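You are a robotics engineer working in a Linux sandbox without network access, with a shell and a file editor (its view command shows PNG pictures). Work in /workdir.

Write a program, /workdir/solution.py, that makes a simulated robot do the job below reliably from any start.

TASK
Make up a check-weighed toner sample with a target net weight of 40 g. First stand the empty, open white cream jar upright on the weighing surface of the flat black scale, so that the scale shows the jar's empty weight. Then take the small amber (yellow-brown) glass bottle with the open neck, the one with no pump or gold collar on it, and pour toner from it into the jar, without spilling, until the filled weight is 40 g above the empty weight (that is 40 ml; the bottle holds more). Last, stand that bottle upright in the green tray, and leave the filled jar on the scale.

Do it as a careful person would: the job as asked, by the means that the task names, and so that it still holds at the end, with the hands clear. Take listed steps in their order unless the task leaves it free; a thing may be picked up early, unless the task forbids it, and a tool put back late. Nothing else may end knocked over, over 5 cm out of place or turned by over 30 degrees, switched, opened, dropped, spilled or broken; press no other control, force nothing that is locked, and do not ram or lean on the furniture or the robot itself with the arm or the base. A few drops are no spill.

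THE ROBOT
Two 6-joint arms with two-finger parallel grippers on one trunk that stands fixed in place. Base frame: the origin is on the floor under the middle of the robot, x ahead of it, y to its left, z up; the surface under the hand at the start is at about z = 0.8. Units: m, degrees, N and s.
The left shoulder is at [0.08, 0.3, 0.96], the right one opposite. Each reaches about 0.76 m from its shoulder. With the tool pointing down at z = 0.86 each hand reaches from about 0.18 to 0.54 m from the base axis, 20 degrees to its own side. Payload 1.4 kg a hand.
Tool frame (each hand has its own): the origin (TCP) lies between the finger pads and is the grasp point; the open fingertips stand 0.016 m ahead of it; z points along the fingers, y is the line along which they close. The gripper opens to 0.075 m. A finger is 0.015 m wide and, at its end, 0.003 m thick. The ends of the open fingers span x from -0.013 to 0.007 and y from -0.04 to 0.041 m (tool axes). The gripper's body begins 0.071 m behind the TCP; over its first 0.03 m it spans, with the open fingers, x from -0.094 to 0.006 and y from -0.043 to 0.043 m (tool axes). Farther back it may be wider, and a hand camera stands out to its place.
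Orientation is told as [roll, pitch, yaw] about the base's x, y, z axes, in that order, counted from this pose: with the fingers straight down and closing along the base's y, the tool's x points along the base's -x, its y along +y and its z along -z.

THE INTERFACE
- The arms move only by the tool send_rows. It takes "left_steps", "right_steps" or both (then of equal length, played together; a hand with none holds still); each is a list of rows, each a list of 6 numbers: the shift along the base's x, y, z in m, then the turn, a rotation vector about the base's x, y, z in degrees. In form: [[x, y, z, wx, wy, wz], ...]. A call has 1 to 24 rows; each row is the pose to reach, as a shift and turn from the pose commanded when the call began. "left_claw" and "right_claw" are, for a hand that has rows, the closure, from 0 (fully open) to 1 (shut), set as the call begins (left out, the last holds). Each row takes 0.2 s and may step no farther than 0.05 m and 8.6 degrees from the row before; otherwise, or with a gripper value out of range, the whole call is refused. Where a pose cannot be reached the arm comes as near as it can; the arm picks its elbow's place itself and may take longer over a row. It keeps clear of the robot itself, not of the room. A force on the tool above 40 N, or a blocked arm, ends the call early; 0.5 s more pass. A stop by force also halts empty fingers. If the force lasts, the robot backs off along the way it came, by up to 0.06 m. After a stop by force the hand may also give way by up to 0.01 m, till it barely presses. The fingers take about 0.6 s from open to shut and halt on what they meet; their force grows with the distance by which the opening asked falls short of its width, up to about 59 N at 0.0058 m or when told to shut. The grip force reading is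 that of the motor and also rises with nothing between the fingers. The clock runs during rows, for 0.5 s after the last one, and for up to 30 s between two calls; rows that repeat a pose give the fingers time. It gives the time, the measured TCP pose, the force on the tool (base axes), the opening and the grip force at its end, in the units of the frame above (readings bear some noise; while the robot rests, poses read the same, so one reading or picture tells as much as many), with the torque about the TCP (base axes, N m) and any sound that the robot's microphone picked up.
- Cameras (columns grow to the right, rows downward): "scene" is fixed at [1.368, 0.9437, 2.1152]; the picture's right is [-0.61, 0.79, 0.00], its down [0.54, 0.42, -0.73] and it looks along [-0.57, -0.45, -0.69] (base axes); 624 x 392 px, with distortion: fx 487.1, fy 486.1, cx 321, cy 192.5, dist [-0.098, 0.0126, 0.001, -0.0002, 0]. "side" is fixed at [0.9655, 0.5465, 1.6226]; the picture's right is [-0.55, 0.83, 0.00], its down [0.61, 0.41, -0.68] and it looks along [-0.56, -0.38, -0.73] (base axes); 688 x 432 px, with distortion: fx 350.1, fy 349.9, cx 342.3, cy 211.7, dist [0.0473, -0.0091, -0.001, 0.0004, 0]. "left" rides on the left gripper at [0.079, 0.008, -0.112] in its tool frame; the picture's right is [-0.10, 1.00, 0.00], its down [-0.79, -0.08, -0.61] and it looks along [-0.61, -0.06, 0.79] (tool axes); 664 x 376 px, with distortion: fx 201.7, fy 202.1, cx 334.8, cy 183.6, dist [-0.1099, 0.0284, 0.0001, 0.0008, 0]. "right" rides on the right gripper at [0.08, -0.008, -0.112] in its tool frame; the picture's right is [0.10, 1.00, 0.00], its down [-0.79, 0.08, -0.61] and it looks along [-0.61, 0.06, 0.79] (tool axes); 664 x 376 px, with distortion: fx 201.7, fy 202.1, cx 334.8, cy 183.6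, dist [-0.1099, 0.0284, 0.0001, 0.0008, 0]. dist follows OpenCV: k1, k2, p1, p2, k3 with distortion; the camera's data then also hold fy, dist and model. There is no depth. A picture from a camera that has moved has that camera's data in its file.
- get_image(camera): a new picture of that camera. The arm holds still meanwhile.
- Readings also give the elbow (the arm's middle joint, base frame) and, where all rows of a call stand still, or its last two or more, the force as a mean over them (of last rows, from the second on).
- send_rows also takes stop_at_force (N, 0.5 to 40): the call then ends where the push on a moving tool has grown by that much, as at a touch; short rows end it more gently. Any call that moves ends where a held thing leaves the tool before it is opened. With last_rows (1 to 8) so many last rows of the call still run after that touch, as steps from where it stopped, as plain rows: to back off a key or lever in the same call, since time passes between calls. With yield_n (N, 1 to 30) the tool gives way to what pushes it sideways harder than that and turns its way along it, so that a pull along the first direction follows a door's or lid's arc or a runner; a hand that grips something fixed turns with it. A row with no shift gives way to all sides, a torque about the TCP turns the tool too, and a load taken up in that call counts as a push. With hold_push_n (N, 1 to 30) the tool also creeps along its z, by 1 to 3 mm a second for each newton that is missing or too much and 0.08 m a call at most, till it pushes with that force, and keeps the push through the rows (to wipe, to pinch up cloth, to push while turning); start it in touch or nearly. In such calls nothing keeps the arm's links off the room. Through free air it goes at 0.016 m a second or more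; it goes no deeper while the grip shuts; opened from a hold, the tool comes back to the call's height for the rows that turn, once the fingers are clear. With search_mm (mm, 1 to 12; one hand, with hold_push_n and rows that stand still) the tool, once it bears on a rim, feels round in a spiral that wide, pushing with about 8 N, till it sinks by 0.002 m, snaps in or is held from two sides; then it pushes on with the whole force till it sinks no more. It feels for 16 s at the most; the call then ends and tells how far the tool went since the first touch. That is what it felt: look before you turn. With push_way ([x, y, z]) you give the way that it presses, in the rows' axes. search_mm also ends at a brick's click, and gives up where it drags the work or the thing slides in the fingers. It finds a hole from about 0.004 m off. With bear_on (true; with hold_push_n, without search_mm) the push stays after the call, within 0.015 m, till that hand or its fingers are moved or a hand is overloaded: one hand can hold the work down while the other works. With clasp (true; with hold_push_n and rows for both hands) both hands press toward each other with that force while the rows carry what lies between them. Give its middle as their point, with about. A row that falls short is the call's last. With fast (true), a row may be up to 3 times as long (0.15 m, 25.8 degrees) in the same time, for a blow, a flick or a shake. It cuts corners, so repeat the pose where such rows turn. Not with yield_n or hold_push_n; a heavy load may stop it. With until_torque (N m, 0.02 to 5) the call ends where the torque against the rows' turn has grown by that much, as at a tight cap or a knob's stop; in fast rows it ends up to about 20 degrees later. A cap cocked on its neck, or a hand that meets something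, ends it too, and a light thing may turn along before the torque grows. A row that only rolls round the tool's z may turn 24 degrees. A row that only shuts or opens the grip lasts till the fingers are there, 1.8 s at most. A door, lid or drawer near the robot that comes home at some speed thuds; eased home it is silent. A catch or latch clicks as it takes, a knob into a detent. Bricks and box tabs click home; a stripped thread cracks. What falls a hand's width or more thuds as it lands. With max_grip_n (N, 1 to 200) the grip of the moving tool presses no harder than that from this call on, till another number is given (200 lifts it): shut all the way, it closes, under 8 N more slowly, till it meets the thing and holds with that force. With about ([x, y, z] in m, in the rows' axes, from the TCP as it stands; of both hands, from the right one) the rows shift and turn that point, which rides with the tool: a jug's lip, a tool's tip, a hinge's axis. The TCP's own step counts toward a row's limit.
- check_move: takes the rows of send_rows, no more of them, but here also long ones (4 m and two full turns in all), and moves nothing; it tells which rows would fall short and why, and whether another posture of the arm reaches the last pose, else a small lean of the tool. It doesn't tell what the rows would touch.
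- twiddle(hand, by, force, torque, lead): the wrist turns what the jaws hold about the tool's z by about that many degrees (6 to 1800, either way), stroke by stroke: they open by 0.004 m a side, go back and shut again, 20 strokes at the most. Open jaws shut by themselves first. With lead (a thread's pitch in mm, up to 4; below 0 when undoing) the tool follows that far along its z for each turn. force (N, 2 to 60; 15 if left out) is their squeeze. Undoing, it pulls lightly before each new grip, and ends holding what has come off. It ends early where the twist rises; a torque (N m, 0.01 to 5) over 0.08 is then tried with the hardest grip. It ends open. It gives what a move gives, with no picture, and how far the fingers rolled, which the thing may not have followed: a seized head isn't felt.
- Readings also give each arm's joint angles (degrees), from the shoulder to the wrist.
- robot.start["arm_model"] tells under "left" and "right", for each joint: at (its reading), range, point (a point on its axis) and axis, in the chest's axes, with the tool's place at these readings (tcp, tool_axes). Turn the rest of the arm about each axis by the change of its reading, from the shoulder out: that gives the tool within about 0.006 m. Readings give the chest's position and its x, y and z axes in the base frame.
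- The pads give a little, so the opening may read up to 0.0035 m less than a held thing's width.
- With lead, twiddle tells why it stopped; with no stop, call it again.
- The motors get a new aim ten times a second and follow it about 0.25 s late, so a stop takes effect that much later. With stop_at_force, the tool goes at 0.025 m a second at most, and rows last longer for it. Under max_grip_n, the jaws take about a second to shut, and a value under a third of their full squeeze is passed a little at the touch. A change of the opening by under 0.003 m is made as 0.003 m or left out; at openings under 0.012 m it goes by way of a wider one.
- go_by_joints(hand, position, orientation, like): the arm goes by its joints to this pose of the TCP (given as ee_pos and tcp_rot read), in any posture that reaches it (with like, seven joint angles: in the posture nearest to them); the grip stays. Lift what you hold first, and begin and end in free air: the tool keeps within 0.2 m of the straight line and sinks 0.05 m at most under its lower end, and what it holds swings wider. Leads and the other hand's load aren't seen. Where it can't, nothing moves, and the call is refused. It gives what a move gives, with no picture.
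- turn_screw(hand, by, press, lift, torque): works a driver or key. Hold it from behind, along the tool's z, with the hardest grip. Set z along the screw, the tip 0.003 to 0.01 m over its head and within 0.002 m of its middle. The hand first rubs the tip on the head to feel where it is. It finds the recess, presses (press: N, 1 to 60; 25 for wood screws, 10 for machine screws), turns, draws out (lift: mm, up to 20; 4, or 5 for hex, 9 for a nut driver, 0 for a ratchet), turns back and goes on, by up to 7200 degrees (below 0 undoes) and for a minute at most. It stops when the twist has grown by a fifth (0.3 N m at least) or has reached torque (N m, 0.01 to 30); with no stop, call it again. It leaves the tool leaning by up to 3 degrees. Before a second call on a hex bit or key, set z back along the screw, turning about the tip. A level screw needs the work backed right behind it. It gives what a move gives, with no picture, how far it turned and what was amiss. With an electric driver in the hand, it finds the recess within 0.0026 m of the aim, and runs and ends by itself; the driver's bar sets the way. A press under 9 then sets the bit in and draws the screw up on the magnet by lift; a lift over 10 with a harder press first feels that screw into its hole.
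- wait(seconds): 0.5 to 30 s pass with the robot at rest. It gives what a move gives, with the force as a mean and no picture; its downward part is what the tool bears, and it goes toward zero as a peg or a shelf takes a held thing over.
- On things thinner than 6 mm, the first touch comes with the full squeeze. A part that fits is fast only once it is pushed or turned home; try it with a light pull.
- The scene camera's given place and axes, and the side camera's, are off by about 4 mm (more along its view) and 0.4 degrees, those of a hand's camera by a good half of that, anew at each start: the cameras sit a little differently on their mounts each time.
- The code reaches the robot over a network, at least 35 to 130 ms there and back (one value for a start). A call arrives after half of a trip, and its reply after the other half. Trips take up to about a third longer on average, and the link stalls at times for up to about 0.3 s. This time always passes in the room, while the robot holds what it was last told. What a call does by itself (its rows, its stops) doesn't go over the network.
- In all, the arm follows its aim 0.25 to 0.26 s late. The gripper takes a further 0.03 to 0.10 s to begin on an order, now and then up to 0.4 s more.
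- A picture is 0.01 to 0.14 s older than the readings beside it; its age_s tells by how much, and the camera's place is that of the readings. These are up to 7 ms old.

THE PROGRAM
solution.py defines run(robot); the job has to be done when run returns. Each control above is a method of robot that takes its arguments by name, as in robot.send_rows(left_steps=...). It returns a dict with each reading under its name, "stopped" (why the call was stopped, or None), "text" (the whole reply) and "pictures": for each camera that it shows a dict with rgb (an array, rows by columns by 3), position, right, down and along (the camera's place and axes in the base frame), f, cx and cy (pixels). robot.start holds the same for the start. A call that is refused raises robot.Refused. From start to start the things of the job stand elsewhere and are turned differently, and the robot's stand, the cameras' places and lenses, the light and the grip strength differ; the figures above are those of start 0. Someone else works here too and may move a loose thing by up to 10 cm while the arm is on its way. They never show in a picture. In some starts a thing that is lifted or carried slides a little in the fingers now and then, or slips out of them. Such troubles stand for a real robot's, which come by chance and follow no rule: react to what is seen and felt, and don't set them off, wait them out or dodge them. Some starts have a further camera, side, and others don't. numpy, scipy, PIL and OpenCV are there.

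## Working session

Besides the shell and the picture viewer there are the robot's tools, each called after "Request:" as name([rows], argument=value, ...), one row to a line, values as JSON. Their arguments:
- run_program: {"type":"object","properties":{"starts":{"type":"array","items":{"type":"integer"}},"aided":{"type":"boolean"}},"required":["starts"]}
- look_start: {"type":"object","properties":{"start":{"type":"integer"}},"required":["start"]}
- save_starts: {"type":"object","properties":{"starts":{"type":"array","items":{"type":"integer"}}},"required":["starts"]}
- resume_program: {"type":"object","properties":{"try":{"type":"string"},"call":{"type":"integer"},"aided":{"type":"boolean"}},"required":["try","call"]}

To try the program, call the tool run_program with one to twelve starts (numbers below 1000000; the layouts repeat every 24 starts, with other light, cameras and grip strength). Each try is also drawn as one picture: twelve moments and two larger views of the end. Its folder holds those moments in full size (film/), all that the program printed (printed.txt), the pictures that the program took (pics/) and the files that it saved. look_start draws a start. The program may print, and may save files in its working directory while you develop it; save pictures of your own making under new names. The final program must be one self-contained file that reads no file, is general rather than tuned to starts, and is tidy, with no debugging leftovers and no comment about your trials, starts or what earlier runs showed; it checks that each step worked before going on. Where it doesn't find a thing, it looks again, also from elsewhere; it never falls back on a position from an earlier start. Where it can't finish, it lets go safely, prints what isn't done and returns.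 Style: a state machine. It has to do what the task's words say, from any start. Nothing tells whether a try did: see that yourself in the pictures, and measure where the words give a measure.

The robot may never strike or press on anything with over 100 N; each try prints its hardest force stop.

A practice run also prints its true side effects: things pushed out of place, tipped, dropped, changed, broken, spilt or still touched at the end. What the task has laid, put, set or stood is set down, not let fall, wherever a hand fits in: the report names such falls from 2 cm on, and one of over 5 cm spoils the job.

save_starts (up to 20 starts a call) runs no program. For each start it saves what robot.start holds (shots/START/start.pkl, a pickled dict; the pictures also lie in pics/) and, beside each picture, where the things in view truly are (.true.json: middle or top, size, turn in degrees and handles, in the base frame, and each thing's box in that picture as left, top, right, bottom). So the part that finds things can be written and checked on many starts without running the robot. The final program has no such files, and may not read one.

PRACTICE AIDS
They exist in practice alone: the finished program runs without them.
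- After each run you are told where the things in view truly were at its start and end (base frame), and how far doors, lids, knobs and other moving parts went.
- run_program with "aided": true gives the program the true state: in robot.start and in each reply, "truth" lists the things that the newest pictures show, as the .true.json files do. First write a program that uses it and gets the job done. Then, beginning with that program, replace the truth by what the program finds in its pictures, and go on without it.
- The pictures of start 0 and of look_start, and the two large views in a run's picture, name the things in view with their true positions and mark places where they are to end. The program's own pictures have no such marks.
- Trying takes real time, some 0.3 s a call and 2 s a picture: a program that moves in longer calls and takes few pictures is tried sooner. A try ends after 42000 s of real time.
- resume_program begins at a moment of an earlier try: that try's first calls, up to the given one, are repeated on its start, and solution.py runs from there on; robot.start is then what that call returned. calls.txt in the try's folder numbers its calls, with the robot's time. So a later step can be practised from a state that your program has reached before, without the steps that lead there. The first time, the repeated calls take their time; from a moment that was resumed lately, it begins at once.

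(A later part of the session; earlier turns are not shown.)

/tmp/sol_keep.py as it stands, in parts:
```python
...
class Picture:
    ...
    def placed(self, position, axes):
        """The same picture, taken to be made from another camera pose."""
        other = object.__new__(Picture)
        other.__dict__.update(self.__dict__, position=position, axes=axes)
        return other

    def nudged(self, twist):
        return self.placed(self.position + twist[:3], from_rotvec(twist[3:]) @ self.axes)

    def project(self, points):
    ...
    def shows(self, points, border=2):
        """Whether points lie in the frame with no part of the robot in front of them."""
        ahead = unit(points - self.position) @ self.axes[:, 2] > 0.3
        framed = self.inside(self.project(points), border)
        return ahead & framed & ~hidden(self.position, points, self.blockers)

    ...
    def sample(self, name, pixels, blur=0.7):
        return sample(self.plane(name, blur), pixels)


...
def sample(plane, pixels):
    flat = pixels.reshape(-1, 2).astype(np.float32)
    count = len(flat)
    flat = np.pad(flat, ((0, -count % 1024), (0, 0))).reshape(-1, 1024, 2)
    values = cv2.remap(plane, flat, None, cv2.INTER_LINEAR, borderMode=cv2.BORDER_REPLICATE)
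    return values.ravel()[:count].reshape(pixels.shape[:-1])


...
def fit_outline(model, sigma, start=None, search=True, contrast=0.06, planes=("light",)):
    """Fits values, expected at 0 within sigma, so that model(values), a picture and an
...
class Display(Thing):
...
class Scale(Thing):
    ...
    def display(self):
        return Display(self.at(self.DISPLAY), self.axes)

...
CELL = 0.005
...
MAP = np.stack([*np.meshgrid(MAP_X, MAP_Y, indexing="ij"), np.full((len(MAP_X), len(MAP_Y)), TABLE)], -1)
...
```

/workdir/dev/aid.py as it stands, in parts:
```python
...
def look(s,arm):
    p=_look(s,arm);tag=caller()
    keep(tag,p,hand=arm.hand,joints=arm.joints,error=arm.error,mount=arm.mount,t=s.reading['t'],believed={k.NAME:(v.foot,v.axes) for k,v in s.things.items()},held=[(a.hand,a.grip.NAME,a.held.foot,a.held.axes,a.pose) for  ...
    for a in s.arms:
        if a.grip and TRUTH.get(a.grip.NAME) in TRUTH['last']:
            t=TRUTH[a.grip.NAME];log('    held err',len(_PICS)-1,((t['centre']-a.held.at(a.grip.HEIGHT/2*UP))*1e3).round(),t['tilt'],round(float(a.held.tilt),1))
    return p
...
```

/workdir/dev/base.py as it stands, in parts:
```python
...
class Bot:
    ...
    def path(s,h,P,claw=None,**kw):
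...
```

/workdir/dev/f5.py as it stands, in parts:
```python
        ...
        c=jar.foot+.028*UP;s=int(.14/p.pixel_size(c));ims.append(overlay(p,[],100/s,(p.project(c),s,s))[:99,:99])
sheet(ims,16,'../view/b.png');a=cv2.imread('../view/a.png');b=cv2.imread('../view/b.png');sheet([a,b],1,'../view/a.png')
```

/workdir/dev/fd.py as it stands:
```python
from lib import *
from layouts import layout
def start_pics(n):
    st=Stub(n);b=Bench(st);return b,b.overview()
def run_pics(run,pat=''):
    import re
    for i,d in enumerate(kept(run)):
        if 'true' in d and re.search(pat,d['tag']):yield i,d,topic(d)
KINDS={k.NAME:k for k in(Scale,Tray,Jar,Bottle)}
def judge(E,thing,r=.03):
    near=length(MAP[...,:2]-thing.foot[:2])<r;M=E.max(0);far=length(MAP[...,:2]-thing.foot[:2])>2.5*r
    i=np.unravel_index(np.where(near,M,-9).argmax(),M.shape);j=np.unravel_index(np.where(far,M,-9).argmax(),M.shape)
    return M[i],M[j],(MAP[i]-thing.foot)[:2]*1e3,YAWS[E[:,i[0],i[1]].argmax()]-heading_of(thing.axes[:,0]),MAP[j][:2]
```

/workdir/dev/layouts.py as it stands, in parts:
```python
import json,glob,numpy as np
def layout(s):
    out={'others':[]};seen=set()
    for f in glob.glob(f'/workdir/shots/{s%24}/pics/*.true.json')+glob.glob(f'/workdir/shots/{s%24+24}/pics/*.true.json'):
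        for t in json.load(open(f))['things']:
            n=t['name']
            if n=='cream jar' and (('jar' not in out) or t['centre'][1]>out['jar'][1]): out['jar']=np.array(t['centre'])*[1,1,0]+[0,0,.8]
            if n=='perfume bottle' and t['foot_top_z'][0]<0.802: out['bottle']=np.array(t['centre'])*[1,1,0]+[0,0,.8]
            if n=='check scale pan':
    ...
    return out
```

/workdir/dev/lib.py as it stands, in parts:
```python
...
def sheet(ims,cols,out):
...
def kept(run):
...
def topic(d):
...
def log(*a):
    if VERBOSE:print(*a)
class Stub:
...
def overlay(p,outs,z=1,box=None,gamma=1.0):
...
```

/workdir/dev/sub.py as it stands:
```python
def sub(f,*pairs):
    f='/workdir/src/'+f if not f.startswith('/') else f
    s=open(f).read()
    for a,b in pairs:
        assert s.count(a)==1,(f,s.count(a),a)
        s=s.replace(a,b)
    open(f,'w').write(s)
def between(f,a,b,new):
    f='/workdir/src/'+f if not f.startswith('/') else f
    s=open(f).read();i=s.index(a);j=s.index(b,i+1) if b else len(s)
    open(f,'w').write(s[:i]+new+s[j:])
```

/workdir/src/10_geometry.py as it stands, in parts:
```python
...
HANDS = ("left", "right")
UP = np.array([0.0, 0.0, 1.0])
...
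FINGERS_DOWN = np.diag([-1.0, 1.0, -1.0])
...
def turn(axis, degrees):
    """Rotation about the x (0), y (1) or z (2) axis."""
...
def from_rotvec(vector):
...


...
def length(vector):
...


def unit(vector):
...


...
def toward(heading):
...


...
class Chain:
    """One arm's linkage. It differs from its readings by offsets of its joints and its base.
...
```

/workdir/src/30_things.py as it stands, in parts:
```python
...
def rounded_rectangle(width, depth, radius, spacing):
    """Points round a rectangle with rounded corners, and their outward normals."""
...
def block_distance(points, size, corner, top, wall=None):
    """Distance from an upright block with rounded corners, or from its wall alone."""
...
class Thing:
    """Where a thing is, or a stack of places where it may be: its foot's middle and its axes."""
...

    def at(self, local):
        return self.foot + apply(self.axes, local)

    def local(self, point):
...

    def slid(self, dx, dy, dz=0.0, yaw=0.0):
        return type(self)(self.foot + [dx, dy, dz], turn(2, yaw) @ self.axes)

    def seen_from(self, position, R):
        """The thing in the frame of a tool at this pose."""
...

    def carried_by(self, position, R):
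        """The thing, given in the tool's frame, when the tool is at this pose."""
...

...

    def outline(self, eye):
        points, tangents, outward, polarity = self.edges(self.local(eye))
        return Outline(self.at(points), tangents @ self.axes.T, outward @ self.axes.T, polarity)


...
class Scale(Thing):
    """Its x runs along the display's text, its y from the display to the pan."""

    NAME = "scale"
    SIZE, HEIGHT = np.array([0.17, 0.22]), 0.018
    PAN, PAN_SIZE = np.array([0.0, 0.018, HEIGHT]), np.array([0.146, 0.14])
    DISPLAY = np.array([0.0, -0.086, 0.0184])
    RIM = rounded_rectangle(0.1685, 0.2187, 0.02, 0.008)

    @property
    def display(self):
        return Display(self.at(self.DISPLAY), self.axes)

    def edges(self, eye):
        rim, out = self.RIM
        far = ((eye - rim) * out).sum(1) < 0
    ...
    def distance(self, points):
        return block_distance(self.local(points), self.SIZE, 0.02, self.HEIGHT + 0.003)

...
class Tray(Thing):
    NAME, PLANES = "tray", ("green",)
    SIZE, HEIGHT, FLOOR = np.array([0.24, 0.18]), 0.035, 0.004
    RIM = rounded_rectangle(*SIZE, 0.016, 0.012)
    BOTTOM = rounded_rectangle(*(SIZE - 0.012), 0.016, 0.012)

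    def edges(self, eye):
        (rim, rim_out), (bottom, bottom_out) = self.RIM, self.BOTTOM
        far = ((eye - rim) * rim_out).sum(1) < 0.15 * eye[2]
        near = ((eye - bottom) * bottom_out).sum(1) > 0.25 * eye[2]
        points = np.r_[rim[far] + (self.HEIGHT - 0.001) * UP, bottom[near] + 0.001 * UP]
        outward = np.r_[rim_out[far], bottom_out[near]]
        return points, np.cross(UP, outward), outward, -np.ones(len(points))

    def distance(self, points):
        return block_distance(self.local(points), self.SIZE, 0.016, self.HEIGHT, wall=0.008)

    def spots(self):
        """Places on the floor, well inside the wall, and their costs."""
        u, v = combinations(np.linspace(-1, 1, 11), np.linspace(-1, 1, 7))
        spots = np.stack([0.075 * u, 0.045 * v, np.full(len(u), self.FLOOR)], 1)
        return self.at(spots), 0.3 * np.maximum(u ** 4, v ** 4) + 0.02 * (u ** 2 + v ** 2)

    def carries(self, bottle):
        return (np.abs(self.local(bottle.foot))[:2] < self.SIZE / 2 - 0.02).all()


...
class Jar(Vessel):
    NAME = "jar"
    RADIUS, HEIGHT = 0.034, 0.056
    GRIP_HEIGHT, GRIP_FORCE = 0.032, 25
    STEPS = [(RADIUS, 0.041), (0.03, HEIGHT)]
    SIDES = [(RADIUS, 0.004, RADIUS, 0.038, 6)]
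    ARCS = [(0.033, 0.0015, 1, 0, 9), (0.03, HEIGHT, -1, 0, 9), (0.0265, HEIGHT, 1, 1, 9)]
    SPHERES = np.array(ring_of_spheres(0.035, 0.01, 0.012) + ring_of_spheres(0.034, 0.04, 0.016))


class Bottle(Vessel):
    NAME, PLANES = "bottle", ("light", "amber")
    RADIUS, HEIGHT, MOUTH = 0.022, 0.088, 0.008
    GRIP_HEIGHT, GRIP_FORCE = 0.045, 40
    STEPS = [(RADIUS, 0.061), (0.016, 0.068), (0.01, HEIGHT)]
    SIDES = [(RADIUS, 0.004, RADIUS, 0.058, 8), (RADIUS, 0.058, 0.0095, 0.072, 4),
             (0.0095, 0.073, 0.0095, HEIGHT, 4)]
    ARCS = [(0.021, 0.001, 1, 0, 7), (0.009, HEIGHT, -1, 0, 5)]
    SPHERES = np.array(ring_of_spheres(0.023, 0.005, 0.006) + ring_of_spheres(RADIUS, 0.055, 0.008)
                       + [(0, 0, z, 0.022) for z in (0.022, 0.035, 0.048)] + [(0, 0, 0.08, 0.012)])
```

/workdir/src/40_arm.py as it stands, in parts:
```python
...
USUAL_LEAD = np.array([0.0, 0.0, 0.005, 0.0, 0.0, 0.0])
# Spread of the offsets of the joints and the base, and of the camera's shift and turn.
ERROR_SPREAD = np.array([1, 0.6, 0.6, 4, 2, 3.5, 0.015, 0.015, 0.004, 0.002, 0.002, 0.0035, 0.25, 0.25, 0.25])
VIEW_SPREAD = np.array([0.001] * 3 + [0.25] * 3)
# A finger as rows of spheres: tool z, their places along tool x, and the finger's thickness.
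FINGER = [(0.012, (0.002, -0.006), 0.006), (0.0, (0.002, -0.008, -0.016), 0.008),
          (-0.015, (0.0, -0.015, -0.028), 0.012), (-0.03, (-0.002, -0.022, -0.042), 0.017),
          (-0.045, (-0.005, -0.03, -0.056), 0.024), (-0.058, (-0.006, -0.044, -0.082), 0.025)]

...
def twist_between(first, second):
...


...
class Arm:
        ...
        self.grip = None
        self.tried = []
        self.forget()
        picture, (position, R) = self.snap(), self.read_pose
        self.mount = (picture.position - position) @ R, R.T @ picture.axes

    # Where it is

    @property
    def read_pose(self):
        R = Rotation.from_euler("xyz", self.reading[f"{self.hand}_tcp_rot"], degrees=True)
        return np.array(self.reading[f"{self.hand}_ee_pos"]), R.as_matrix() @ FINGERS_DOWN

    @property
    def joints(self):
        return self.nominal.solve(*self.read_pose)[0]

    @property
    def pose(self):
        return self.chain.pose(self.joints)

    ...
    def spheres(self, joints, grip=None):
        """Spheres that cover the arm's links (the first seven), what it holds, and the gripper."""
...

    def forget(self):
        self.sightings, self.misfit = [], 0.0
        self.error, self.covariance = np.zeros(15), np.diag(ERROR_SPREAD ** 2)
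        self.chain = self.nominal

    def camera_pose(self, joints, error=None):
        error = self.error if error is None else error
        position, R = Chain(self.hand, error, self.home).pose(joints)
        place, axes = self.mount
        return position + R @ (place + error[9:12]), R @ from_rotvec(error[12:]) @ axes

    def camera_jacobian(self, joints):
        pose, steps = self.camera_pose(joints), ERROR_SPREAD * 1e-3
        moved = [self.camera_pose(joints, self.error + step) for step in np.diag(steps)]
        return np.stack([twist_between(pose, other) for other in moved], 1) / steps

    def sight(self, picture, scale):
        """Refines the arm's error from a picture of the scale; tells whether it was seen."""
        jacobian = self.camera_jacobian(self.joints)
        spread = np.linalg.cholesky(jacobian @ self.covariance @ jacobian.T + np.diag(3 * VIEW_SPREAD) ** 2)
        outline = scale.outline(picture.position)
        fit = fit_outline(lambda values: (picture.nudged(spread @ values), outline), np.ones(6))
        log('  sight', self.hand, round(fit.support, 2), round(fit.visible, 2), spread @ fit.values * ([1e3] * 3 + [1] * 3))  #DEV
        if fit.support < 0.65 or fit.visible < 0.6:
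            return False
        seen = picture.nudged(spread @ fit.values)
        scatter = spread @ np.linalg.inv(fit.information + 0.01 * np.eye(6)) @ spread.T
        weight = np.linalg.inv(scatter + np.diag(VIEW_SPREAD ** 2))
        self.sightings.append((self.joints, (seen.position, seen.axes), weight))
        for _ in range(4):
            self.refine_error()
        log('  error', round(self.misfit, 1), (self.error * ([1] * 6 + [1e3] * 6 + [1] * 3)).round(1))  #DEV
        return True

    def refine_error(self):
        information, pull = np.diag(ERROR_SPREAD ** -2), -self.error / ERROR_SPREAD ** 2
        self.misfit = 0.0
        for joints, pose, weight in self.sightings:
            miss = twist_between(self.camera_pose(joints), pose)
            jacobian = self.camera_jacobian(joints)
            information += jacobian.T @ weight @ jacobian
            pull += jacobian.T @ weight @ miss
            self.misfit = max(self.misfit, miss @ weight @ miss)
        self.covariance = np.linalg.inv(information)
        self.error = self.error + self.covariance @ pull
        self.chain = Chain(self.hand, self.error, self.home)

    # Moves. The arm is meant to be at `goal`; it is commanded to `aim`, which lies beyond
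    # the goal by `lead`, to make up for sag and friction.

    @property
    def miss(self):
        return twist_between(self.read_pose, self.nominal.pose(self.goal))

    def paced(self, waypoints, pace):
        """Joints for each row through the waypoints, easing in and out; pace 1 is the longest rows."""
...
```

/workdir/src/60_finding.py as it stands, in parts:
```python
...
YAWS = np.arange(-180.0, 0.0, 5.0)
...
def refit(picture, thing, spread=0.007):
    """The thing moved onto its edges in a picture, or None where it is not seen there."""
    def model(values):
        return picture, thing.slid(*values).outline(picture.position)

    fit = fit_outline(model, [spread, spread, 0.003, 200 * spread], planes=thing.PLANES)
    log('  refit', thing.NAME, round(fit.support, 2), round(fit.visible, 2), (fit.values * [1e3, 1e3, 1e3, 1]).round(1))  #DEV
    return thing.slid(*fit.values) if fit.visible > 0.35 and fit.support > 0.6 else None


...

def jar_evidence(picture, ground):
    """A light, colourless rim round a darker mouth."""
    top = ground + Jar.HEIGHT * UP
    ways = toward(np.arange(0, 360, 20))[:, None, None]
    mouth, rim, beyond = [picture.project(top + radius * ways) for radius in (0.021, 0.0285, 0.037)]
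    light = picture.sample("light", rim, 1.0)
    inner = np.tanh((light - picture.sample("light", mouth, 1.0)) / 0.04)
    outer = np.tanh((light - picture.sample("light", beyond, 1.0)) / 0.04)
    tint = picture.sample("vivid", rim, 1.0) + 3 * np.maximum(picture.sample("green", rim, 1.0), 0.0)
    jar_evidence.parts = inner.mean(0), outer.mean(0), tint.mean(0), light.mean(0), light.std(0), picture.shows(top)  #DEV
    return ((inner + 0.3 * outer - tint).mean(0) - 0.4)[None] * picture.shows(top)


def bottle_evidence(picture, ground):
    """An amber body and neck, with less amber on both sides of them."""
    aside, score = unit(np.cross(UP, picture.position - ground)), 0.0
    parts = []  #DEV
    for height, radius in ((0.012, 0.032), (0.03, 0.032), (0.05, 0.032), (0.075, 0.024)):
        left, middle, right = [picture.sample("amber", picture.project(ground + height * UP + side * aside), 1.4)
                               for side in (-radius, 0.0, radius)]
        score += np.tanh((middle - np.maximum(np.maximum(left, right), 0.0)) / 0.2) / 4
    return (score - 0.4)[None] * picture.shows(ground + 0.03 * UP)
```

```bash
cd /workdir/dev && python - <<'EOF'
from sub import *
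between('60_finding.py','def jar_evidence',None,'''def jar_evidence(picture, ground):
    """A light, colourless rim round a darker mouth."""
    top, ways = ground + Jar.HEIGHT * UP, toward(np.arange(0, 360, 20))[:, None, None]
    rings = [picture.project(top + radius * ways) for radius in (0.021, 0.0285, 0.037)]
    mouth, rim, beyond = [picture.sample("light", ring, 1.0) for ring in rings]
    vivid, green = [picture.sample(name, rings[1], 1.0).mean(0) for name in ("vivid", "green")]
    ridge = (np.tanh((rim - mouth) / 0.04) + 0.3 * np.tanh((rim - beyond) / 0.04)).mean(0)
    return [picture.shows(top) * np.maximum(ridge - vivid - 6 * np.maximum(green, 0.0) - 0.6, -0.25)]


def bottle_evidence(picture, ground):
    """A body and neck that are more amber than what lies beside them, but not gold, red or green."""
    aside, score = unit(np.cross(UP, picture.position - ground)), 0.0
    for height, radius in ((0.012, 0.032), (0.03, 0.032), (0.05, 0.032), (0.075, 0.024)):
        pixels = picture.project(ground + height * UP + np.multiply.outer([0.0, -radius, radius], aside))
        amber, green = [picture.sample(name, pixels, 1.4) for name in ("amber", "green")]
        off_hue = np.abs(green[0] + 0.55 * amber[0] - 0.8 * np.maximum(green[1:].min(0), 0.0))
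        score += np.tanh((amber[0] - np.maximum(amber[1:].max(0), 0.0)) / 0.2)
        score -= 3 * np.maximum(amber[0] - 0.6, 0.0) + 4 * np.maximum(off_hue - 0.08, 0.0)
    return [picture.shows(ground + 0.03 * UP) * np.maximum(score / 4 - 0.45, -0.25)]


EVIDENCE = {Scale: scale_evidence, Tray: tray_evidence, Jar: jar_evidence, Bottle: bottle_evidence}


class Search:
    """Sums up what pictures say for and against each place and yaw of a thing.
    A place that no picture has shown stays near 0, and so comes up when nothing better is left."""

    def __init__(self, kind, ground, expected):
        self.kind, self.ground = kind, ground
        reach = length(np.abs(ground[..., :2]) - [0.06, 0.3])
        self.score = np.where(reach < 0.85, -0.3 * length(ground - expected), -np.inf)[None]

    def add(self, picture):
        evidence = np.array(EVIDENCE[self.kind](picture, self.ground), np.float32)
        nearby = np.array([cv2.dilate(layer, np.ones((7, 7))) for layer in evidence])
        steepness = np.clip(unit(picture.position - self.ground)[..., 2] / 0.2 - 1.5, 0.0, 1.0)
        self.score = self.score + steepness * (evidence + nearby) / 2

    def best(self):
        layer, *cell = np.unravel_index(self.score.argmax(), self.score.shape)
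        return self.kind(self.ground[tuple(cell)], turn(2, YAWS[layer]))

    def doubt(self, thing):
        self.score = self.score - 0.4 * np.exp(-(length(self.ground - thing.foot) / 0.06) ** 4)


def recognise(picture, guess, ground):
    """The thing, if a close picture shows it near the guess."""
    kind = type(guess)
    evidence = np.array(EVIDENCE[kind](picture, ground)) * (length(ground - guess.foot) < 0.07)
    layer, *cell = np.unravel_index(evidence.argmax(), evidence.shape)
    log('  recognise', kind.NAME, round(float(evidence.max()), 2), ((ground[tuple(cell)] - guess.foot) * 1e3).round())  #DEV
    return kind(ground[tuple(cell)], turn(2, YAWS[layer])) if evidence.max() > 0.1 else None


def clutter_map(pictures, things):
    """Each cell's distance from the nearest place where something unknown may stand:
    one over which the pictures show neither the bare, grey bench nor a known thing."""
    probes, bare, shown = MAP + 0.03 * UP, 0.0, 0.0
    for picture in pictures:
        pixels, visible = picture.project(probes), picture.shows(probes)
        plain = (picture.sample("vivid", pixels, 1.0) < 0.2) & (picture.sample("light", pixels, 1.0) > 0.62)
        for point in np.linspace(probes, probes - 0.05 * unit(picture.position - probes), 4):
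            for thing in things:
                plain |= thing.covers(point, 0.008) & (point[..., 2] < thing.foot[2] + thing.HEIGHT + 0.005)
        bare, shown = bare + (plain & visible), shown + visible
    cluttered = bare <= 0.3 * shown
    for thing in things:
        cluttered &= ~thing.covers(MAP, 0.015)
    cluttered = cv2.morphologyEx(cluttered.astype(np.uint8), cv2.MORPH_OPEN, np.ones((3, 3)))
    return CELL * cv2.distanceTransform(1 - cluttered, cv2.DIST_L2, 5)


''')
sub('60_finding.py',("[spread, spread, 0.003, 200 * spread]","[spread, spread, 200 * spread, 0.003]"),("[1e3, 1e3, 1e3, 1]","[1e3, 1e3, 1, 1e3]"))
sub('30_things.py',("def slid(self, dx, dy, dz=0.0, yaw=0.0):","def slid(self, dx, dy, yaw=0.0, dz=0.0):"),
('''    def at(self, local):''','''    @property
    def pose(self):
        return self.foot, self.axes

    def at(self, local):'''),
('''    def outline(self, eye):''','''    def covers(self, points, margin=0.0):
        """Whether points lie over or under the thing, widened by a margin."""
        return block_distance(self.local(points), self.SIZE, self.RADIUS, 1.0) < margin

    def outline(self, eye):'''),
("SIZE, HEIGHT = np.array([0.17, 0.22]), 0.018","SIZE, RADIUS, HEIGHT = np.array([0.17, 0.22]), 0.02, 0.018"),
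("rounded_rectangle(0.1685, 0.2187, 0.02, 0.008)","rounded_rectangle(0.1685, 0.2187, RADIUS, 0.008)"),
("self.SIZE, 0.02, self.HEIGHT + 0.003","self.SIZE, self.RADIUS, self.HEIGHT + 0.003"),
("SIZE, HEIGHT, FLOOR = np.array([0.24, 0.18]), 0.035, 0.004","SIZE, RADIUS, HEIGHT, FLOOR = np.array([0.24, 0.18]), 0.016, 0.035, 0.004"),
("rounded_rectangle(*SIZE, 0.016, 0.012)","rounded_rectangle(*SIZE, RADIUS, 0.012)"),("(SIZE - 0.012), 0.016, 0.012)","(SIZE - 0.012), RADIUS, 0.012)"),
("self.SIZE, 0.016, self.HEIGHT, wall","self.SIZE, self.RADIUS, self.HEIGHT, wall"),
("return (np.abs(self.local(bottle.foot))[:2] < self.SIZE / 2 - 0.02).all()","return self.covers(bottle.foot, -0.02)"),
("RADIUS, HEIGHT = 0.034, 0.056","SIZE, RADIUS, HEIGHT = 0.068, 0.034, 0.056"),
("RADIUS, HEIGHT, MOUTH = 0.022, 0.088, 0.008","SIZE, RADIUS, HEIGHT, MOUTH = 0.044, 0.022, 0.088, 0.008"),
("ARCS = [(0.033, 0.0015, 1, 0, 9), (0.03, HEIGHT, -1, 0, 9), (0.0265, HEIGHT, 1, 1, 9)]","ARCS = [(0.033, 0.0015, 1, 0, 7), (RADIUS, 0.038, 1, -1, 7), (0.03, HEIGHT, 1, -1, 7),\n            (0.0265, HEIGHT, 1, 1, 9), (0.0265, HEIGHT, -1, 1, 7), (0.03, HEIGHT, -1, 0, 9)]"))
sub('40_arm.py',('''# Spread of the offsets of the joints and the base, and of the camera's shift and turn.
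ERROR_SPREAD = np.array([1, 0.6, 0.6, 4, 2, 3.5, 0.015, 0.015, 0.004, 0.002, 0.002, 0.0035, 0.25, 0.25, 0.25])
''','''ERROR_SPREAD = np.array([
    0.6, 0.6, 0.6, 4.0, 2.0, 3.5,  # the joints' offsets
    0.003, 0.003, 0.003,  # the base's shift
    0.002, 0.002, 0.0035, 0.25, 0.25, 0.25,  # the camera's shift and turn on its mount
    0.015, 0.015, 3.0])  # the shift and yaw of the scale that is sighted
'''))
between('40_arm.py','    def forget(self):','    # Moves.','''    def forget(self):
        self.sightings, self.error, self.spread = [], np.zeros(18), ERROR_SPREAD.copy()
        self.refine_error()

    def camera_pose(self, joints, error):
        position, R = Chain(self.hand, error, self.home).pose(joints)
        place, axes = self.mount
        return position + R @ (place + error[9:12]), R @ from_rotvec(error[12:15]) @ axes

    @property
    def camera(self):
        return self.camera_pose(self.joints, self.error)

    def mismatch(self, joints, scale, view):
        """How far a view (the camera's pose in the scale's frame) is from the expected one,
        and how the expected one changes with the error."""
        def miss(error):
            seen = view.carried_by(*scale.slid(*error[15:]).pose)
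            return twist_between(self.camera_pose(joints, error), seen.pose)

        now, steps = miss(self.error), ERROR_SPREAD * 1e-3
        return now, np.stack([now - miss(self.error + step) for step in np.diag(steps)], 1) / steps

    def sight(self, picture, scale):
        """Refines the arm's error from a picture of the scale, if that is seen in it."""
        expected = scale.slid(*self.error[15:])
        jacobian = self.mismatch(self.joints, scale, Thing(*self.camera).seen_from(*expected.pose))[1]
        spread = np.linalg.cholesky(jacobian @ self.covariance @ jacobian.T + np.diag(3 * VIEW_SPREAD) ** 2)
        outline = expected.outline(picture.position)
        fit = fit_outline(lambda values: (picture.nudged(spread @ values), outline), np.ones(6))
        log('  sight', self.hand, round(fit.support, 2), round(fit.visible, 2), (spread @ fit.values * ([1e3] * 3 + [1] * 3)).round(1))  #DEV
        if fit.support > 0.7 and fit.visible > 0.6:
            seen = picture.nudged(spread @ fit.values)
            view = Thing(seen.position, seen.axes).seen_from(*expected.pose)
            scatter = spread @ np.linalg.inv(fit.information + 0.01 * np.eye(6)) @ spread.T
            self.sightings.append((self.joints, scale, view, np.linalg.inv(scatter + np.diag(VIEW_SPREAD ** 2))))
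            self.refine_error()
            log('  error', round(self.misfit, 1), (self.error * ([1] * 6 + [1e3] * 6 + [1] * 3 + [1e3, 1e3, 1])).round(1))  #DEV

    def anchor(self, scale):
        """From now on, the scale that has been sighted is taken to lie just here."""
        self.sightings = [(joints, scale, *rest) for joints, _, *rest in self.sightings]
        self.error[15:], self.spread[15:] = 0.0, 1e-5
        self.refine_error()

    def refine_error(self):
        for _ in range(4):
            information, pull, self.misfit = np.diag(self.spread ** -2), -self.error / self.spread ** 2, 0.0
            for *sighting, weight in self.sightings:
                miss, jacobian = self.mismatch(*sighting)
                information += jacobian.T @ weight @ jacobian
                pull += jacobian.T @ weight @ miss
                self.misfit = max(self.misfit, miss @ weight @ miss)
            self.covariance = np.linalg.inv(information)
            self.error = self.error + self.covariance @ pull
        self.chain = Chain(self.hand, self.error, self.home)

''')
EOF
cat > cal16.py <<'EOF'
# replays the calibration offline with a wrong scale guess
import lib
from fd import *
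np.set_printoptions(precision=1)
rng=np.random.default_rng(0)
for run in sys.argv[1:]:
    K=[(d,p) for i,d,p in run_pics(run,'calibrate') if d['hand'] in HANDS];true=Scale(*K[0][0]['true']['scale'])
    for hand in HANDS:
        for k in range(3):
            st=Stub(int(run.split('start')[1])%24);rd=dict(st.start);arm=Arm(st,rd,hand);off=rng.normal(0,1,3)*[.018,.018,3.5];guess=true.slid(*off);n=0
            for d,p in K:
                if d['hand']!=hand or len(arm.sightings)>=6:continue
                arm.mount=d['mount'];pos,R=arm.nominal.pose(d['joints']);rd[hand+'_ee_pos']=pos;rd[hand+'_tcp_rot']=Rotation.from_matrix(R@FINGERS_DOWN).as_euler('xyz',degrees=True)
                q=p.placed(*arm.camera);q.blockers=arm.spheres(arm.joints)[7:-3];arm.sight(q,guess);n+=1
            if n:print(run,hand,off*[1e3,1e3,1],len(arm.sightings),'of',n,round(arm.misfit,1),'scale err',(off+arm.error[15:])*[1e3,1e3,1],arm.error[:6],arm.error[6:12]*1e3)
EOF
time python cal16.py 011_start6 011_start1 011_start8 011_start21
```

```text
011_start6 left [ 2.3 -2.4  2.2] 6 of 6 5.6 scale err [-1.1 -1.6  0.6] [ 0.4  0.5  0.4  8.3 -0.8  1.3] [ 0.1 -0.  -1.  -3.3 -0.2 -0.3]
011_start6 left [ 1.9 -9.6  1.3] 6 of 6 5.6 scale err [-1.2 -2.1  0.5] [ 0.4  0.5  0.4  8.3 -0.8  1.3] [ 0.1 -0.3 -1.1 -3.3 -0.2 -0.2]
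011_start6 left [23.5 17.  -2.5] 6 of 6 5.4 scale err [ 0.2 -0.4  0.5] [ 0.3  0.5  0.4  8.4 -0.8  1.2] [ 0.9  0.7 -1.2 -3.5 -0.2 -0.2]
011_start1 left [ 7.4 18.8 -0.4] 6 of 6 1.8 scale err [ 1.1  0.4 -0.5] [-0.1  0.2  0.2 -1.  -0.5  4.9] [ 0.3  0.7 -1.3 -0.6  0.5  1.2]
011_start1 left [ 24.6 -12.    1.2] 6 of 6 1.8 scale err [ 2.7 -1.1 -0.3] [-0.2  0.2  0.2 -1.  -0.5  5. ] [ 0.9 -0.4 -1.1 -0.5  0.4  1.6]
011_start1 left [16.3  1.7 -2.6] 6 of 6 1.8 scale err [ 1.3 -0.6 -0.6] [-0.   0.2  0.2 -1.  -0.5  4.9] [ 0.6  0.1 -1.1 -0.5  0.5  1.5]
011_start1 right [-16.6  -8.2   0.8] 6 of 6 0.9 scale err [1.7 1.7 0.2] [ 0.2 -0.1  0.4 -1.4  0.8 -0.9] [-0.7 -0.4 -0.1 -0.3  1.6 -4.4]
011_start1 right [-18.2  -3.8  -0.6] 6 of 6 0.9 scale err [1.8 1.8 0.2] [ 0.1 -0.1  0.4 -1.4  0.8 -0.9] [-0.8 -0.2 -0.1 -0.3  1.6 -4.4]
011_start1 right [9.7 3.9 1.2] 6 of 6 0.9 scale err [3.8 2.1 0. ] [ 0.  -0.1  0.4 -1.4  0.9 -0.9] [ 0.2  0.1  0.  -0.4  1.6 -4.1]
011_start8 left [-11.8  -2.3   2.7] 6 of 6 1.8 scale err [ 2.8 -0.7 -0.6] [-0.  -0.   0.3 -0.4  0.6 -0.4] [-0.6 -0.1 -0.7  0.   0.  -0.8]
011_start8 left [ 26.9 -22.7   5.3] 6 of 6 1.8 scale err [ 6.9 -1.7 -0.1] [-0.4 -0.   0.3 -0.4  0.7 -0.3] [ 0.8 -0.8 -0.5 -0.   0.  -0.5]
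011_start8 left [24.2 14.1  0.9] 6 of 6 1.9 scale err [ 5.8  0.1 -0.4] [-0.2 -0.1  0.4 -0.4  0.7 -0.5] [ 0.7  0.6 -0.6 -0.1  0.  -0.7]
011_start8 right [-5.7 26.2  6.9] 6 of 7 1.9 scale err [-0.6  1.9  0.4] [ 0.3 -0.1 -0.   1.7 -0.7 -2.2] [-0.2  1.  -1.8 -1.4  0.8  5.7]
011_start8 right [32.4 23.7  1.3] 6 of 7 1.6 scale err [ 3.6  1.7 -0.3] [-0.2 -0.1  0.   1.7 -0.5 -2. ] [ 1.2  0.9 -1.6 -1.6  0.7  5.9]
011_start8 right [-21.7  -0.1   2.3] 6 of 7 2.0 scale err [-1.4  0.8  0.3] [ 0.2  0.  -0.1  1.8 -0.7 -2.1] [-0.8 -0.  -1.9 -1.3  0.6  5.3]
011_start21 left [-23.2   7.1   1.5] 6 of 6 3.7 scale err [-1.3 -1.8 -1.5] [ 0.2  0.6  0.1 -0.8 -1.5  1.2] [-0.9  0.4 -3.5 -0.5  0.8  2.5]
011_start21 left [ 12.5 -21.3  -2.3] 6 of 6 4.1 scale err [ 2.5 -3.5 -1.4] [-0.1  0.7  0.1 -0.9 -1.5  1.1] [ 0.4 -0.7 -3.3 -0.7  0.8  3.1]
011_start21 left [ -7.9 -21.1   6.1] 6 of 6 3.6 scale err [ 2.1 -3.3 -1. ] [-0.1  0.7  0.1 -0.9 -1.4  1.4] [-0.4 -0.7 -3.1 -0.4  0.8  3.1]
011_start21 right [-8.9  5.9 -0.9] 6 of 6 3.5 scale err [-1.3 -1.5 -0. ] [ 0.1 -0.2  0.2  0.6 -0.2  3.1] [-0.3  0.3  0.1  0.4 -0.9 -2.1]
011_start21 right [28.5 23.8  2.2] 6 of 6 3.7 scale err [ 1.5 -1.2 -0.1] [-0.  -0.2  0.2  0.6 -0.2  3. ] [ 1.1  1.   0.3  0.4 -0.8 -1.8]
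011_start21 right [-39.7   0.9   2.4] 6 of 6 3.3 scale err [-5.5  0.   0.5] [ 0.5 -0.2  0.2  0.6 -0.3  3. ] [-1.4  0.  -0.1  0.5 -0.9 -2.3]
real	0m15.823s
user	0m15.973s
sys	0m0.769s
```

```bash
cd /workdir; sed -n '/STATE pour/,/STATE place_bottle/p' runs/011_start8/log.txt | grep -v "^    read" | cut -c1-170 | awk '!/held err/ || (++n%3==1)' | head -60; grep -i -n "spil" runs/011_start8/printed.txt runs/011_start8/calls.txt | head
```

```text
STATE pour 164.7
  plan pour [np.float64(304.0), np.float64(0.0), np.float64(0.0), np.float64(0.0)] right 0.0 (16, 7, 49) [38. 36. 70. 72. 89. 96.]
   r t=170.2 n=24 p=[0.3729 0.0631 0.8905] miss=[  2.5 -60.1  26.3  -4.7  11.6 -30.4] lead=[0. 0. 5.] gap=0.0429 
   r t=172.7 n=9 p=[0.3741 0.0033 0.9123] miss=[ 0.4  0.9  5.9  1.2 -0.5 -0.4] lead=[0. 0. 5.] gap=0.0429 
    held err 46 [-3.  5.  1.] 56 57.3
  sight right 0.89 0.84 [-0.5544  0.4486 -1.7592 -0.2226 -0.1661  0.1769]
  error 2.1 [ 0.2  0.1 -0.2  1.8 -0.5 -2.   6.8 -1.4 -6.1 -1.9  1.   3.2 -0.1 -0.1 -0. ]
  plan view left 0.93 (49, 29, 235) [ 72.  13. 107.  39. 111. -16.]
  plan view left 1.23 (48, 33, 252) [ 75.  14. 107.  40. 125.  29.]
  plan view left 1.26 (20, 34, 302) [ 74.  14.  98.  68.  89. -40.]
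   l t=180.7 n=24 p=[0.1814 0.0454 1.0037] miss=[-13.4 -29.5 -65.5   7.6  -2.5 -12.4] lead=[0. 0. 5.] gap=0.0749 
   l t=181.9 n=3 p=[0.1689 0.0158 0.9471] miss=[-0.8 -0.  -8.7  0.7 -0.2 -0.5] lead=[0. 0. 5.] gap=0.0749 
    held err 51 [-2.  5.  1.] 56 57.3
  refit jar 1.0 0.51 [-0.9 -4.  -1.2 -0. ]
    track err 51 [0.8 3.2 0.6]
   r t=183.3 n=2 p=[ 0.3737 -0.0015  0.8999] miss=[-0.2  1.8  2.2  1.3 -0.6  0. ] lead=[0. 1. 9.] gap=0.0429 
  POUR 58.0 57.3 0.0 185.7
   r t=187.5 n=5 p=[0.3731 0.002  0.9026] miss=[-0.7 -0.1 -1.4  1.6 -0.2  0.3] lead=[ 0.  2. 10.] gap=0.0429 
    held err 54 [-2.  4.  2.] 64 65.7
  POUR 67.0 65.7 0.0 189.9
   r t=191.7 n=5 p=[0.3718 0.0021 0.9053] miss=[ 0.1  0.4 -4.   1.6  0.3  0.2] lead=[-0.  2.  9.] gap=0.0429 
    held err 57 [-2.  4.  4.] 73 74.5
  POUR 76.0 74.5 2.0 196.7
   r t=198.5 n=5 p=[0.3724 0.003  0.9091] miss=[-0.3 -0.9 -5.   1.4  0.8  0.3] lead=[-0.  2.  7.] gap=0.0429 
    held err 60 [-2.  5.  5.] 82 83.4
    held err 63 [-2.  5.  5.] 82 83.4
  POUR 85.0 83.4 16.0 203.4
   r t=205.3 n=5 p=[0.3746 0.0007 0.9107] miss=[-1.5  0.  -3.   1.4  1.3  0.3] lead=[-0.  1.  4.] gap=0.0429 
    held err 66 [-1.  3.  6.] 91 92.1
    held err 69 [-1.  3.  6.] 91 92.1
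  POUR 94.0 92.1 32.0 215.6
   r t=216.8 n=2 p=[0.3713 0.0001 0.9088] miss=[ 2.3 -0.1  0.7  1.3  0.5 -0.3] lead=[-1.  1.  2.] gap=0.0426 
    held err 72 [-1.  4.  5.] 94 95.6
  POUR 97.0 95.6 34.0 220.5
   r t=221.7 n=2 p=[ 0.3736 -0.0007  0.9097] miss=[ 0.3  0.1  1.   1.5  0.9 -0. ] lead=[0. 1. 2.] gap=0.0426 
    held err 75 [-1.  5.  5.] 96 97.5
  POUR 99.2 97.5 37.0 225.4
   r t=226.4 n=1 p=[ 0.3737 -0.001   0.9099] miss=[ 0.5  0.2  1.4  1.5  0.5 -0.1] lead=[0. 1. 3.] gap=0.0426 
    held err 78 [-1.  4.  6.] 97 98.8
  POUR 100.4 98.8 39.0 230.0
   r t=231.0 n=1 p=[ 0.3732 -0.0012  0.9107] miss=[ 1.1  0.2  0.9  1.7  0.7 -0.2] lead=[1. 1. 4.] gap=0.0426 
    held err 81 [-1.  4.  5.] 98 99.1
  POUR 101.0 99.1 40.0 234.7
   r t=237.5 n=10 p=[ 0.3743 -0.0007  0.9138] miss=[-0.8  1.   3.3  0.5 -0.9 -0.3] lead=[1. 1. 4.] gap=0.0426 
STATE place_bottle 237.5
```

```bash
cd /workdir && sed -n '/STATE pour/,/STATE place_bottle/p' runs/011_start1/log.txt | grep -E "read None|POUR|TROUBLE|STATE|plan" | cut -c1-150 | head -50; python - <<'EOF'
import sys;sys.path.insert(0,'/workdir/dev')
from lib import *
for r in ['011_start1','011_start8']:
    print(r,' '.join(f"{i}{d['hand'][0]}@{d['t']:.0f}" for i,d in enumerate(kept(r)) if 'pour' in d['tag']))
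EOF
```

```text
STATE pour 181.5
  plan pour [np.float64(220.0), np.float64(0.0), np.float64(20.0), np.float64(0.0)] left 0.15 (15, 7, 86) [ 36.  43.  60.  61.  86. -98.]
  plan view right 2.4 (22, 29, 309) [ 47. -35. 153.  25.  81. -69.]
  POUR 58.0 57.5 0.0 199.4
  POUR 67.0 65.8 0.0 203.5
  POUR 76.0 74.4 0.0 207.5
    read None [np.float64(1.0), 1.97, 0.93, (5, 0.2, 1.1)]
    read None [np.float64(1.0), 1.97, 0.93, (5, 0.2, 1.1)]
TROUBLE the display could not be read
STATE recover 213.8
STATE pour 219.9
  plan pour [np.float64(224.0), np.float64(0.0), np.float64(20.0), np.float64(0.0)] left 0.15 (20, 7, 94) [ 36.  42.  62.  60.  87. -94.]
  plan view right 2.53 (22, 27, 309) [ 47. -35. 153.  25.  81. -69.]
    read None [np.float64(1.0), 1.97, 0.92, (4, 0.12, 3.2), (9, 0.12, 1.2)]
  plan view right 2.65 (18, 26, 340) [ 60. -29. 147.  33. 117. 100.]
  POUR 58.0 58.1 9.0 241.9
  POUR 67.0 67.1 9.0 245.8
  POUR 76.0 75.8 9.0 249.7
  POUR 85.0 84.7 13.0 253.7
    read None [np.float64(0.93), 2.06, 0.93, (6, 0.12, 1.8), (8, 0.12, 1.2)]
  POUR 94.0 93.8 30.0 258.9
  POUR 97.8 97.3 34.7 267.2
    read None [np.float64(0.93), 2.06, 0.93, (7, 0.13, 3.2), (8, 0.12, 1.1)]
    read None [np.float64(0.93), 2.06, 0.93, (8, 0.17, 1.1)]
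    read None [np.float64(0.93), 2.06, 0.92, (8, 0.17, 1.1)]
TROUBLE the display could not be read
STATE recover 275.8
STATE pour 279.9
  plan pour [np.float64(240.0), np.float64(0.0), np.float64(20.0), np.float64(0.0)] left 0.15 (16, 7, 115) [ 38.  42.  61.  60.  92. -77.]
  plan view right 2.4 (18, 30, 340) [ 60. -29. 147.  33. 117. 100.]
    read None [np.float64(0.98), 2.06, 0.88, (8, 0.16, 1.2)]
  plan view right 2.66 (40, 25, 342) [ 59. -19. 135.  45.  89. -59.]
    read None [np.float64(1.0), 2.06, 0.94, (8, 0.17, 1.1)]
  plan view right 3.61 (49, 30, 82) [ -1.  24. 108.  37.  51. -10.]
    read None [np.float64(1.0), 2.15, 0.94, (9, 0.19, 1.3)]
  plan view right 3.87 (22, 37, 347) [ 61. -33. 153.  23. 123.  66.]
    read None [np.float64(0.95), 2.06, 0.82, (9, 0.24, 1.1)]
  plan view right 4.7 (23, 30, 231) [  2. -13. 152.  10.  64.  26.]
    read None [np.float64(1.0), 2.06, 0.78, (9, 0.3, 1.2)]
  POUR 58.0 58.1 40.0 313.0
STATE place_bottle 314.2
011_start1 50l@189 51s@189 52s@189 53l@189 54r@196 55r@196 66l@221 67s@221 68s@221 69l@221 70r@228 71r@236 72r@236 98l@282 99s@282 100s@282 101l@282 102r@287 103r@295 104r@300 105r@304 106r@307 107r@307
011_start8 46r@173 47s@173 48s@173 49r@173 50l@182 51l@182
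```

```bash
cd /workdir/dev && cat > g5.py <<'EOF'
from fd import *
ims=[]
for run,idx in(('011_start1',(53,62,63,95)),('011_start8',(49,69))):
    K=kept(run)
    for i in idx:
        d=K[i];p=topic(d);sc=Scale(*d['believed']['scale']);im=overlay(p,[sc.display.at(Display.TEXT)]);cv2.putText(im,f"{run} {i} {d['hand']} {length(p.position-sc.display.foot):.2f}",(5,15),0,.5,(0,255,255));ims.append(im)
sheet(ims,2,'../view/a.png')
EOF
python g5.py; cat g4.py
```

```text
from lib import *
import time
D=pickle.load(open('/tmp/disp.pkl','rb'));t=time.time();ok=0;seq=[];rat=[]
for e in D:
    read_display.note=None
    p=topic(e['d']);p.blockers=np.zeros((0,4))
    v=read_display(p,Scale(e['foot'],e['axes']))
    if e['v']<0:seq.append('-' if v is None else str(v))
    elif v!=e['v']:print(e['run'],e['tag'],e['v'],v,read_display.note)
    else:ok+=1;rat+=[n[1:] for n in read_display.note[3:]]
print(ok,' '.join(seq),(time.time()-t)/len(D));print(np.percentile(rat,[0,10,50,90,100],axis=0))
```

View /workdir/view/a.png

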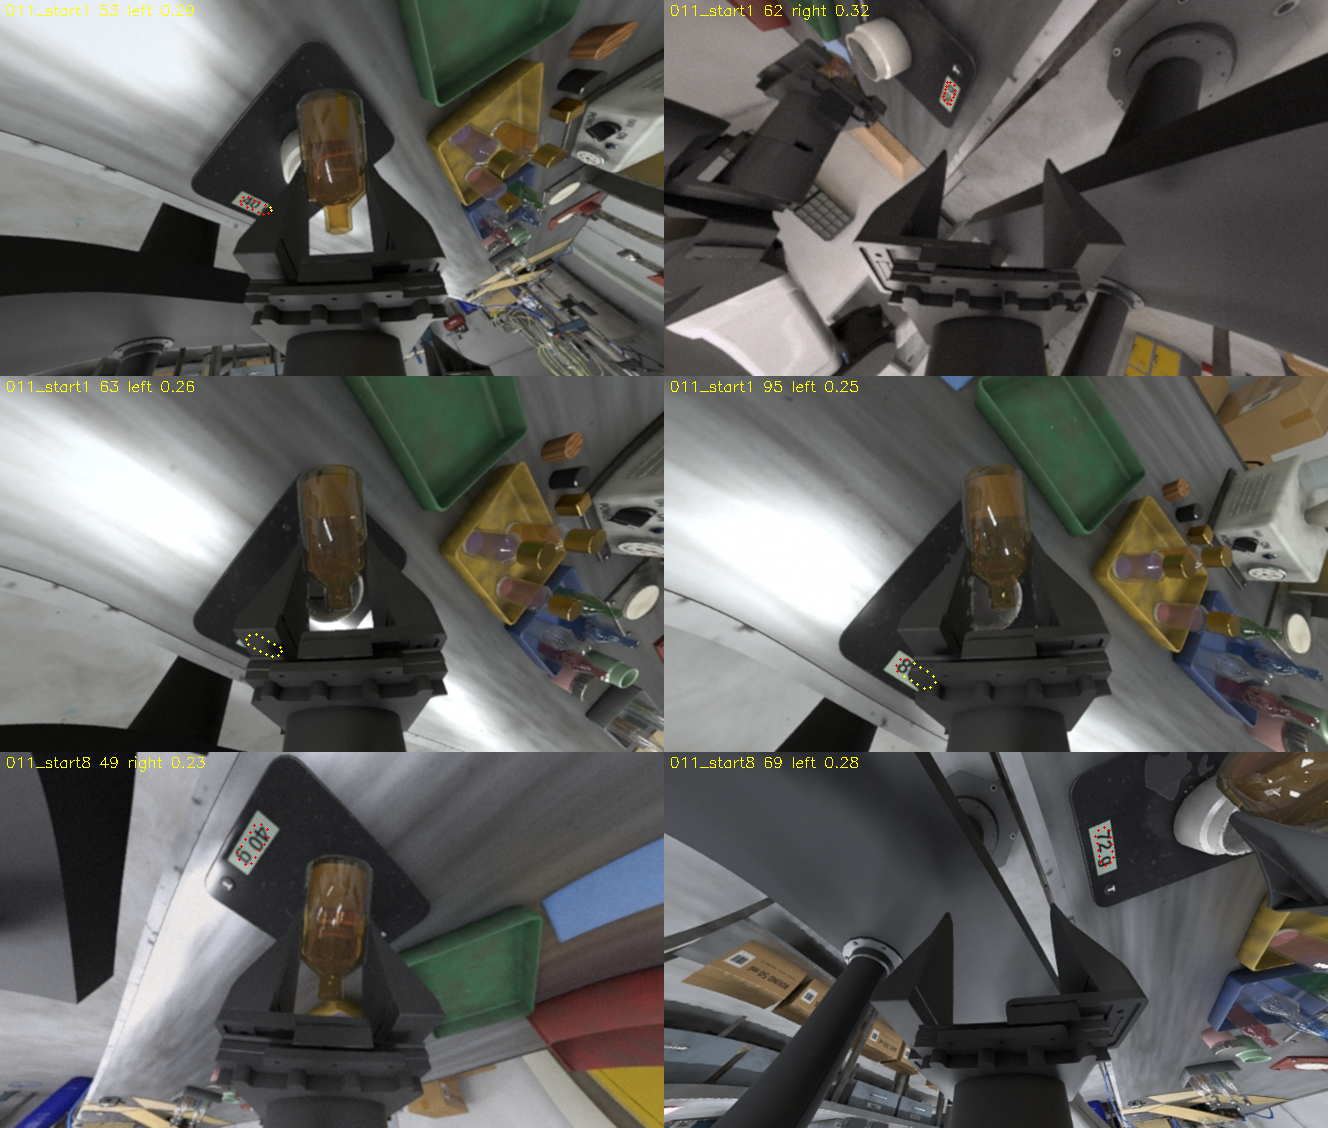

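```bash
cd /workdir/dev && cat > g6.py <<'EOF'
from fd import *
ims=[];K=kept('011_start8')
for i in (56,58,59,60,61,62,64,65,66,67,69,80):
    d=K[i];p=topic(d);im=overlay(p,[],2,(np.array([564,65]),200,130),.6);cv2.putText(im,f"{i} t={d['t']}",(5,250),0,.5,(0,255,255));ims.append(im)
sheet(ims,4,'../view/a.png')
EOF
python g6.py; grep -E "held err|track err" ../runs/011_start1/log.txt | awk 'NR%4==0' | tr '\n' ';' | tr -s ' '
```

```text
 track err 32 [ 1.5 0.9 -0.6]; track err 40 [ 0.9 1.5 -1.7]; track err 49 [0. 0. 0.]; held err 55 [ 5. 4. -1.] 54 57.5; held err 58 [ 5. 4. -1.] 62 65.8; held err 62 [ 4. 5. -0.] 79 83.2; held err 66 [ 3. 2. -3.] 53 57.3; held err 72 [ 4. 2. -2.] 53 57.3; held err 75 [ 4. 5. -1.] 63 67.1; held err 79 [5. 4. 1.] 81 84.7; held err 83 [5. 4. 1.] 90 93.8; held err 87 [5. 5. 2.] 93 97.3; held err 91 [5. 4. 2.] 95 99.4; held err 95 [5. 4. 2.] 95 99.4; held err 101 [ 3. 5. -1.] 54 57.5; held err 105 [ 3. 4. -1.] 54 57.5; held err 108 [ 3. 4. -0.] 54 58.1; held err 112 [ 3. 4. -0.] 54 58.1; track err 120 [-12.1 2.5 -0.4];
```

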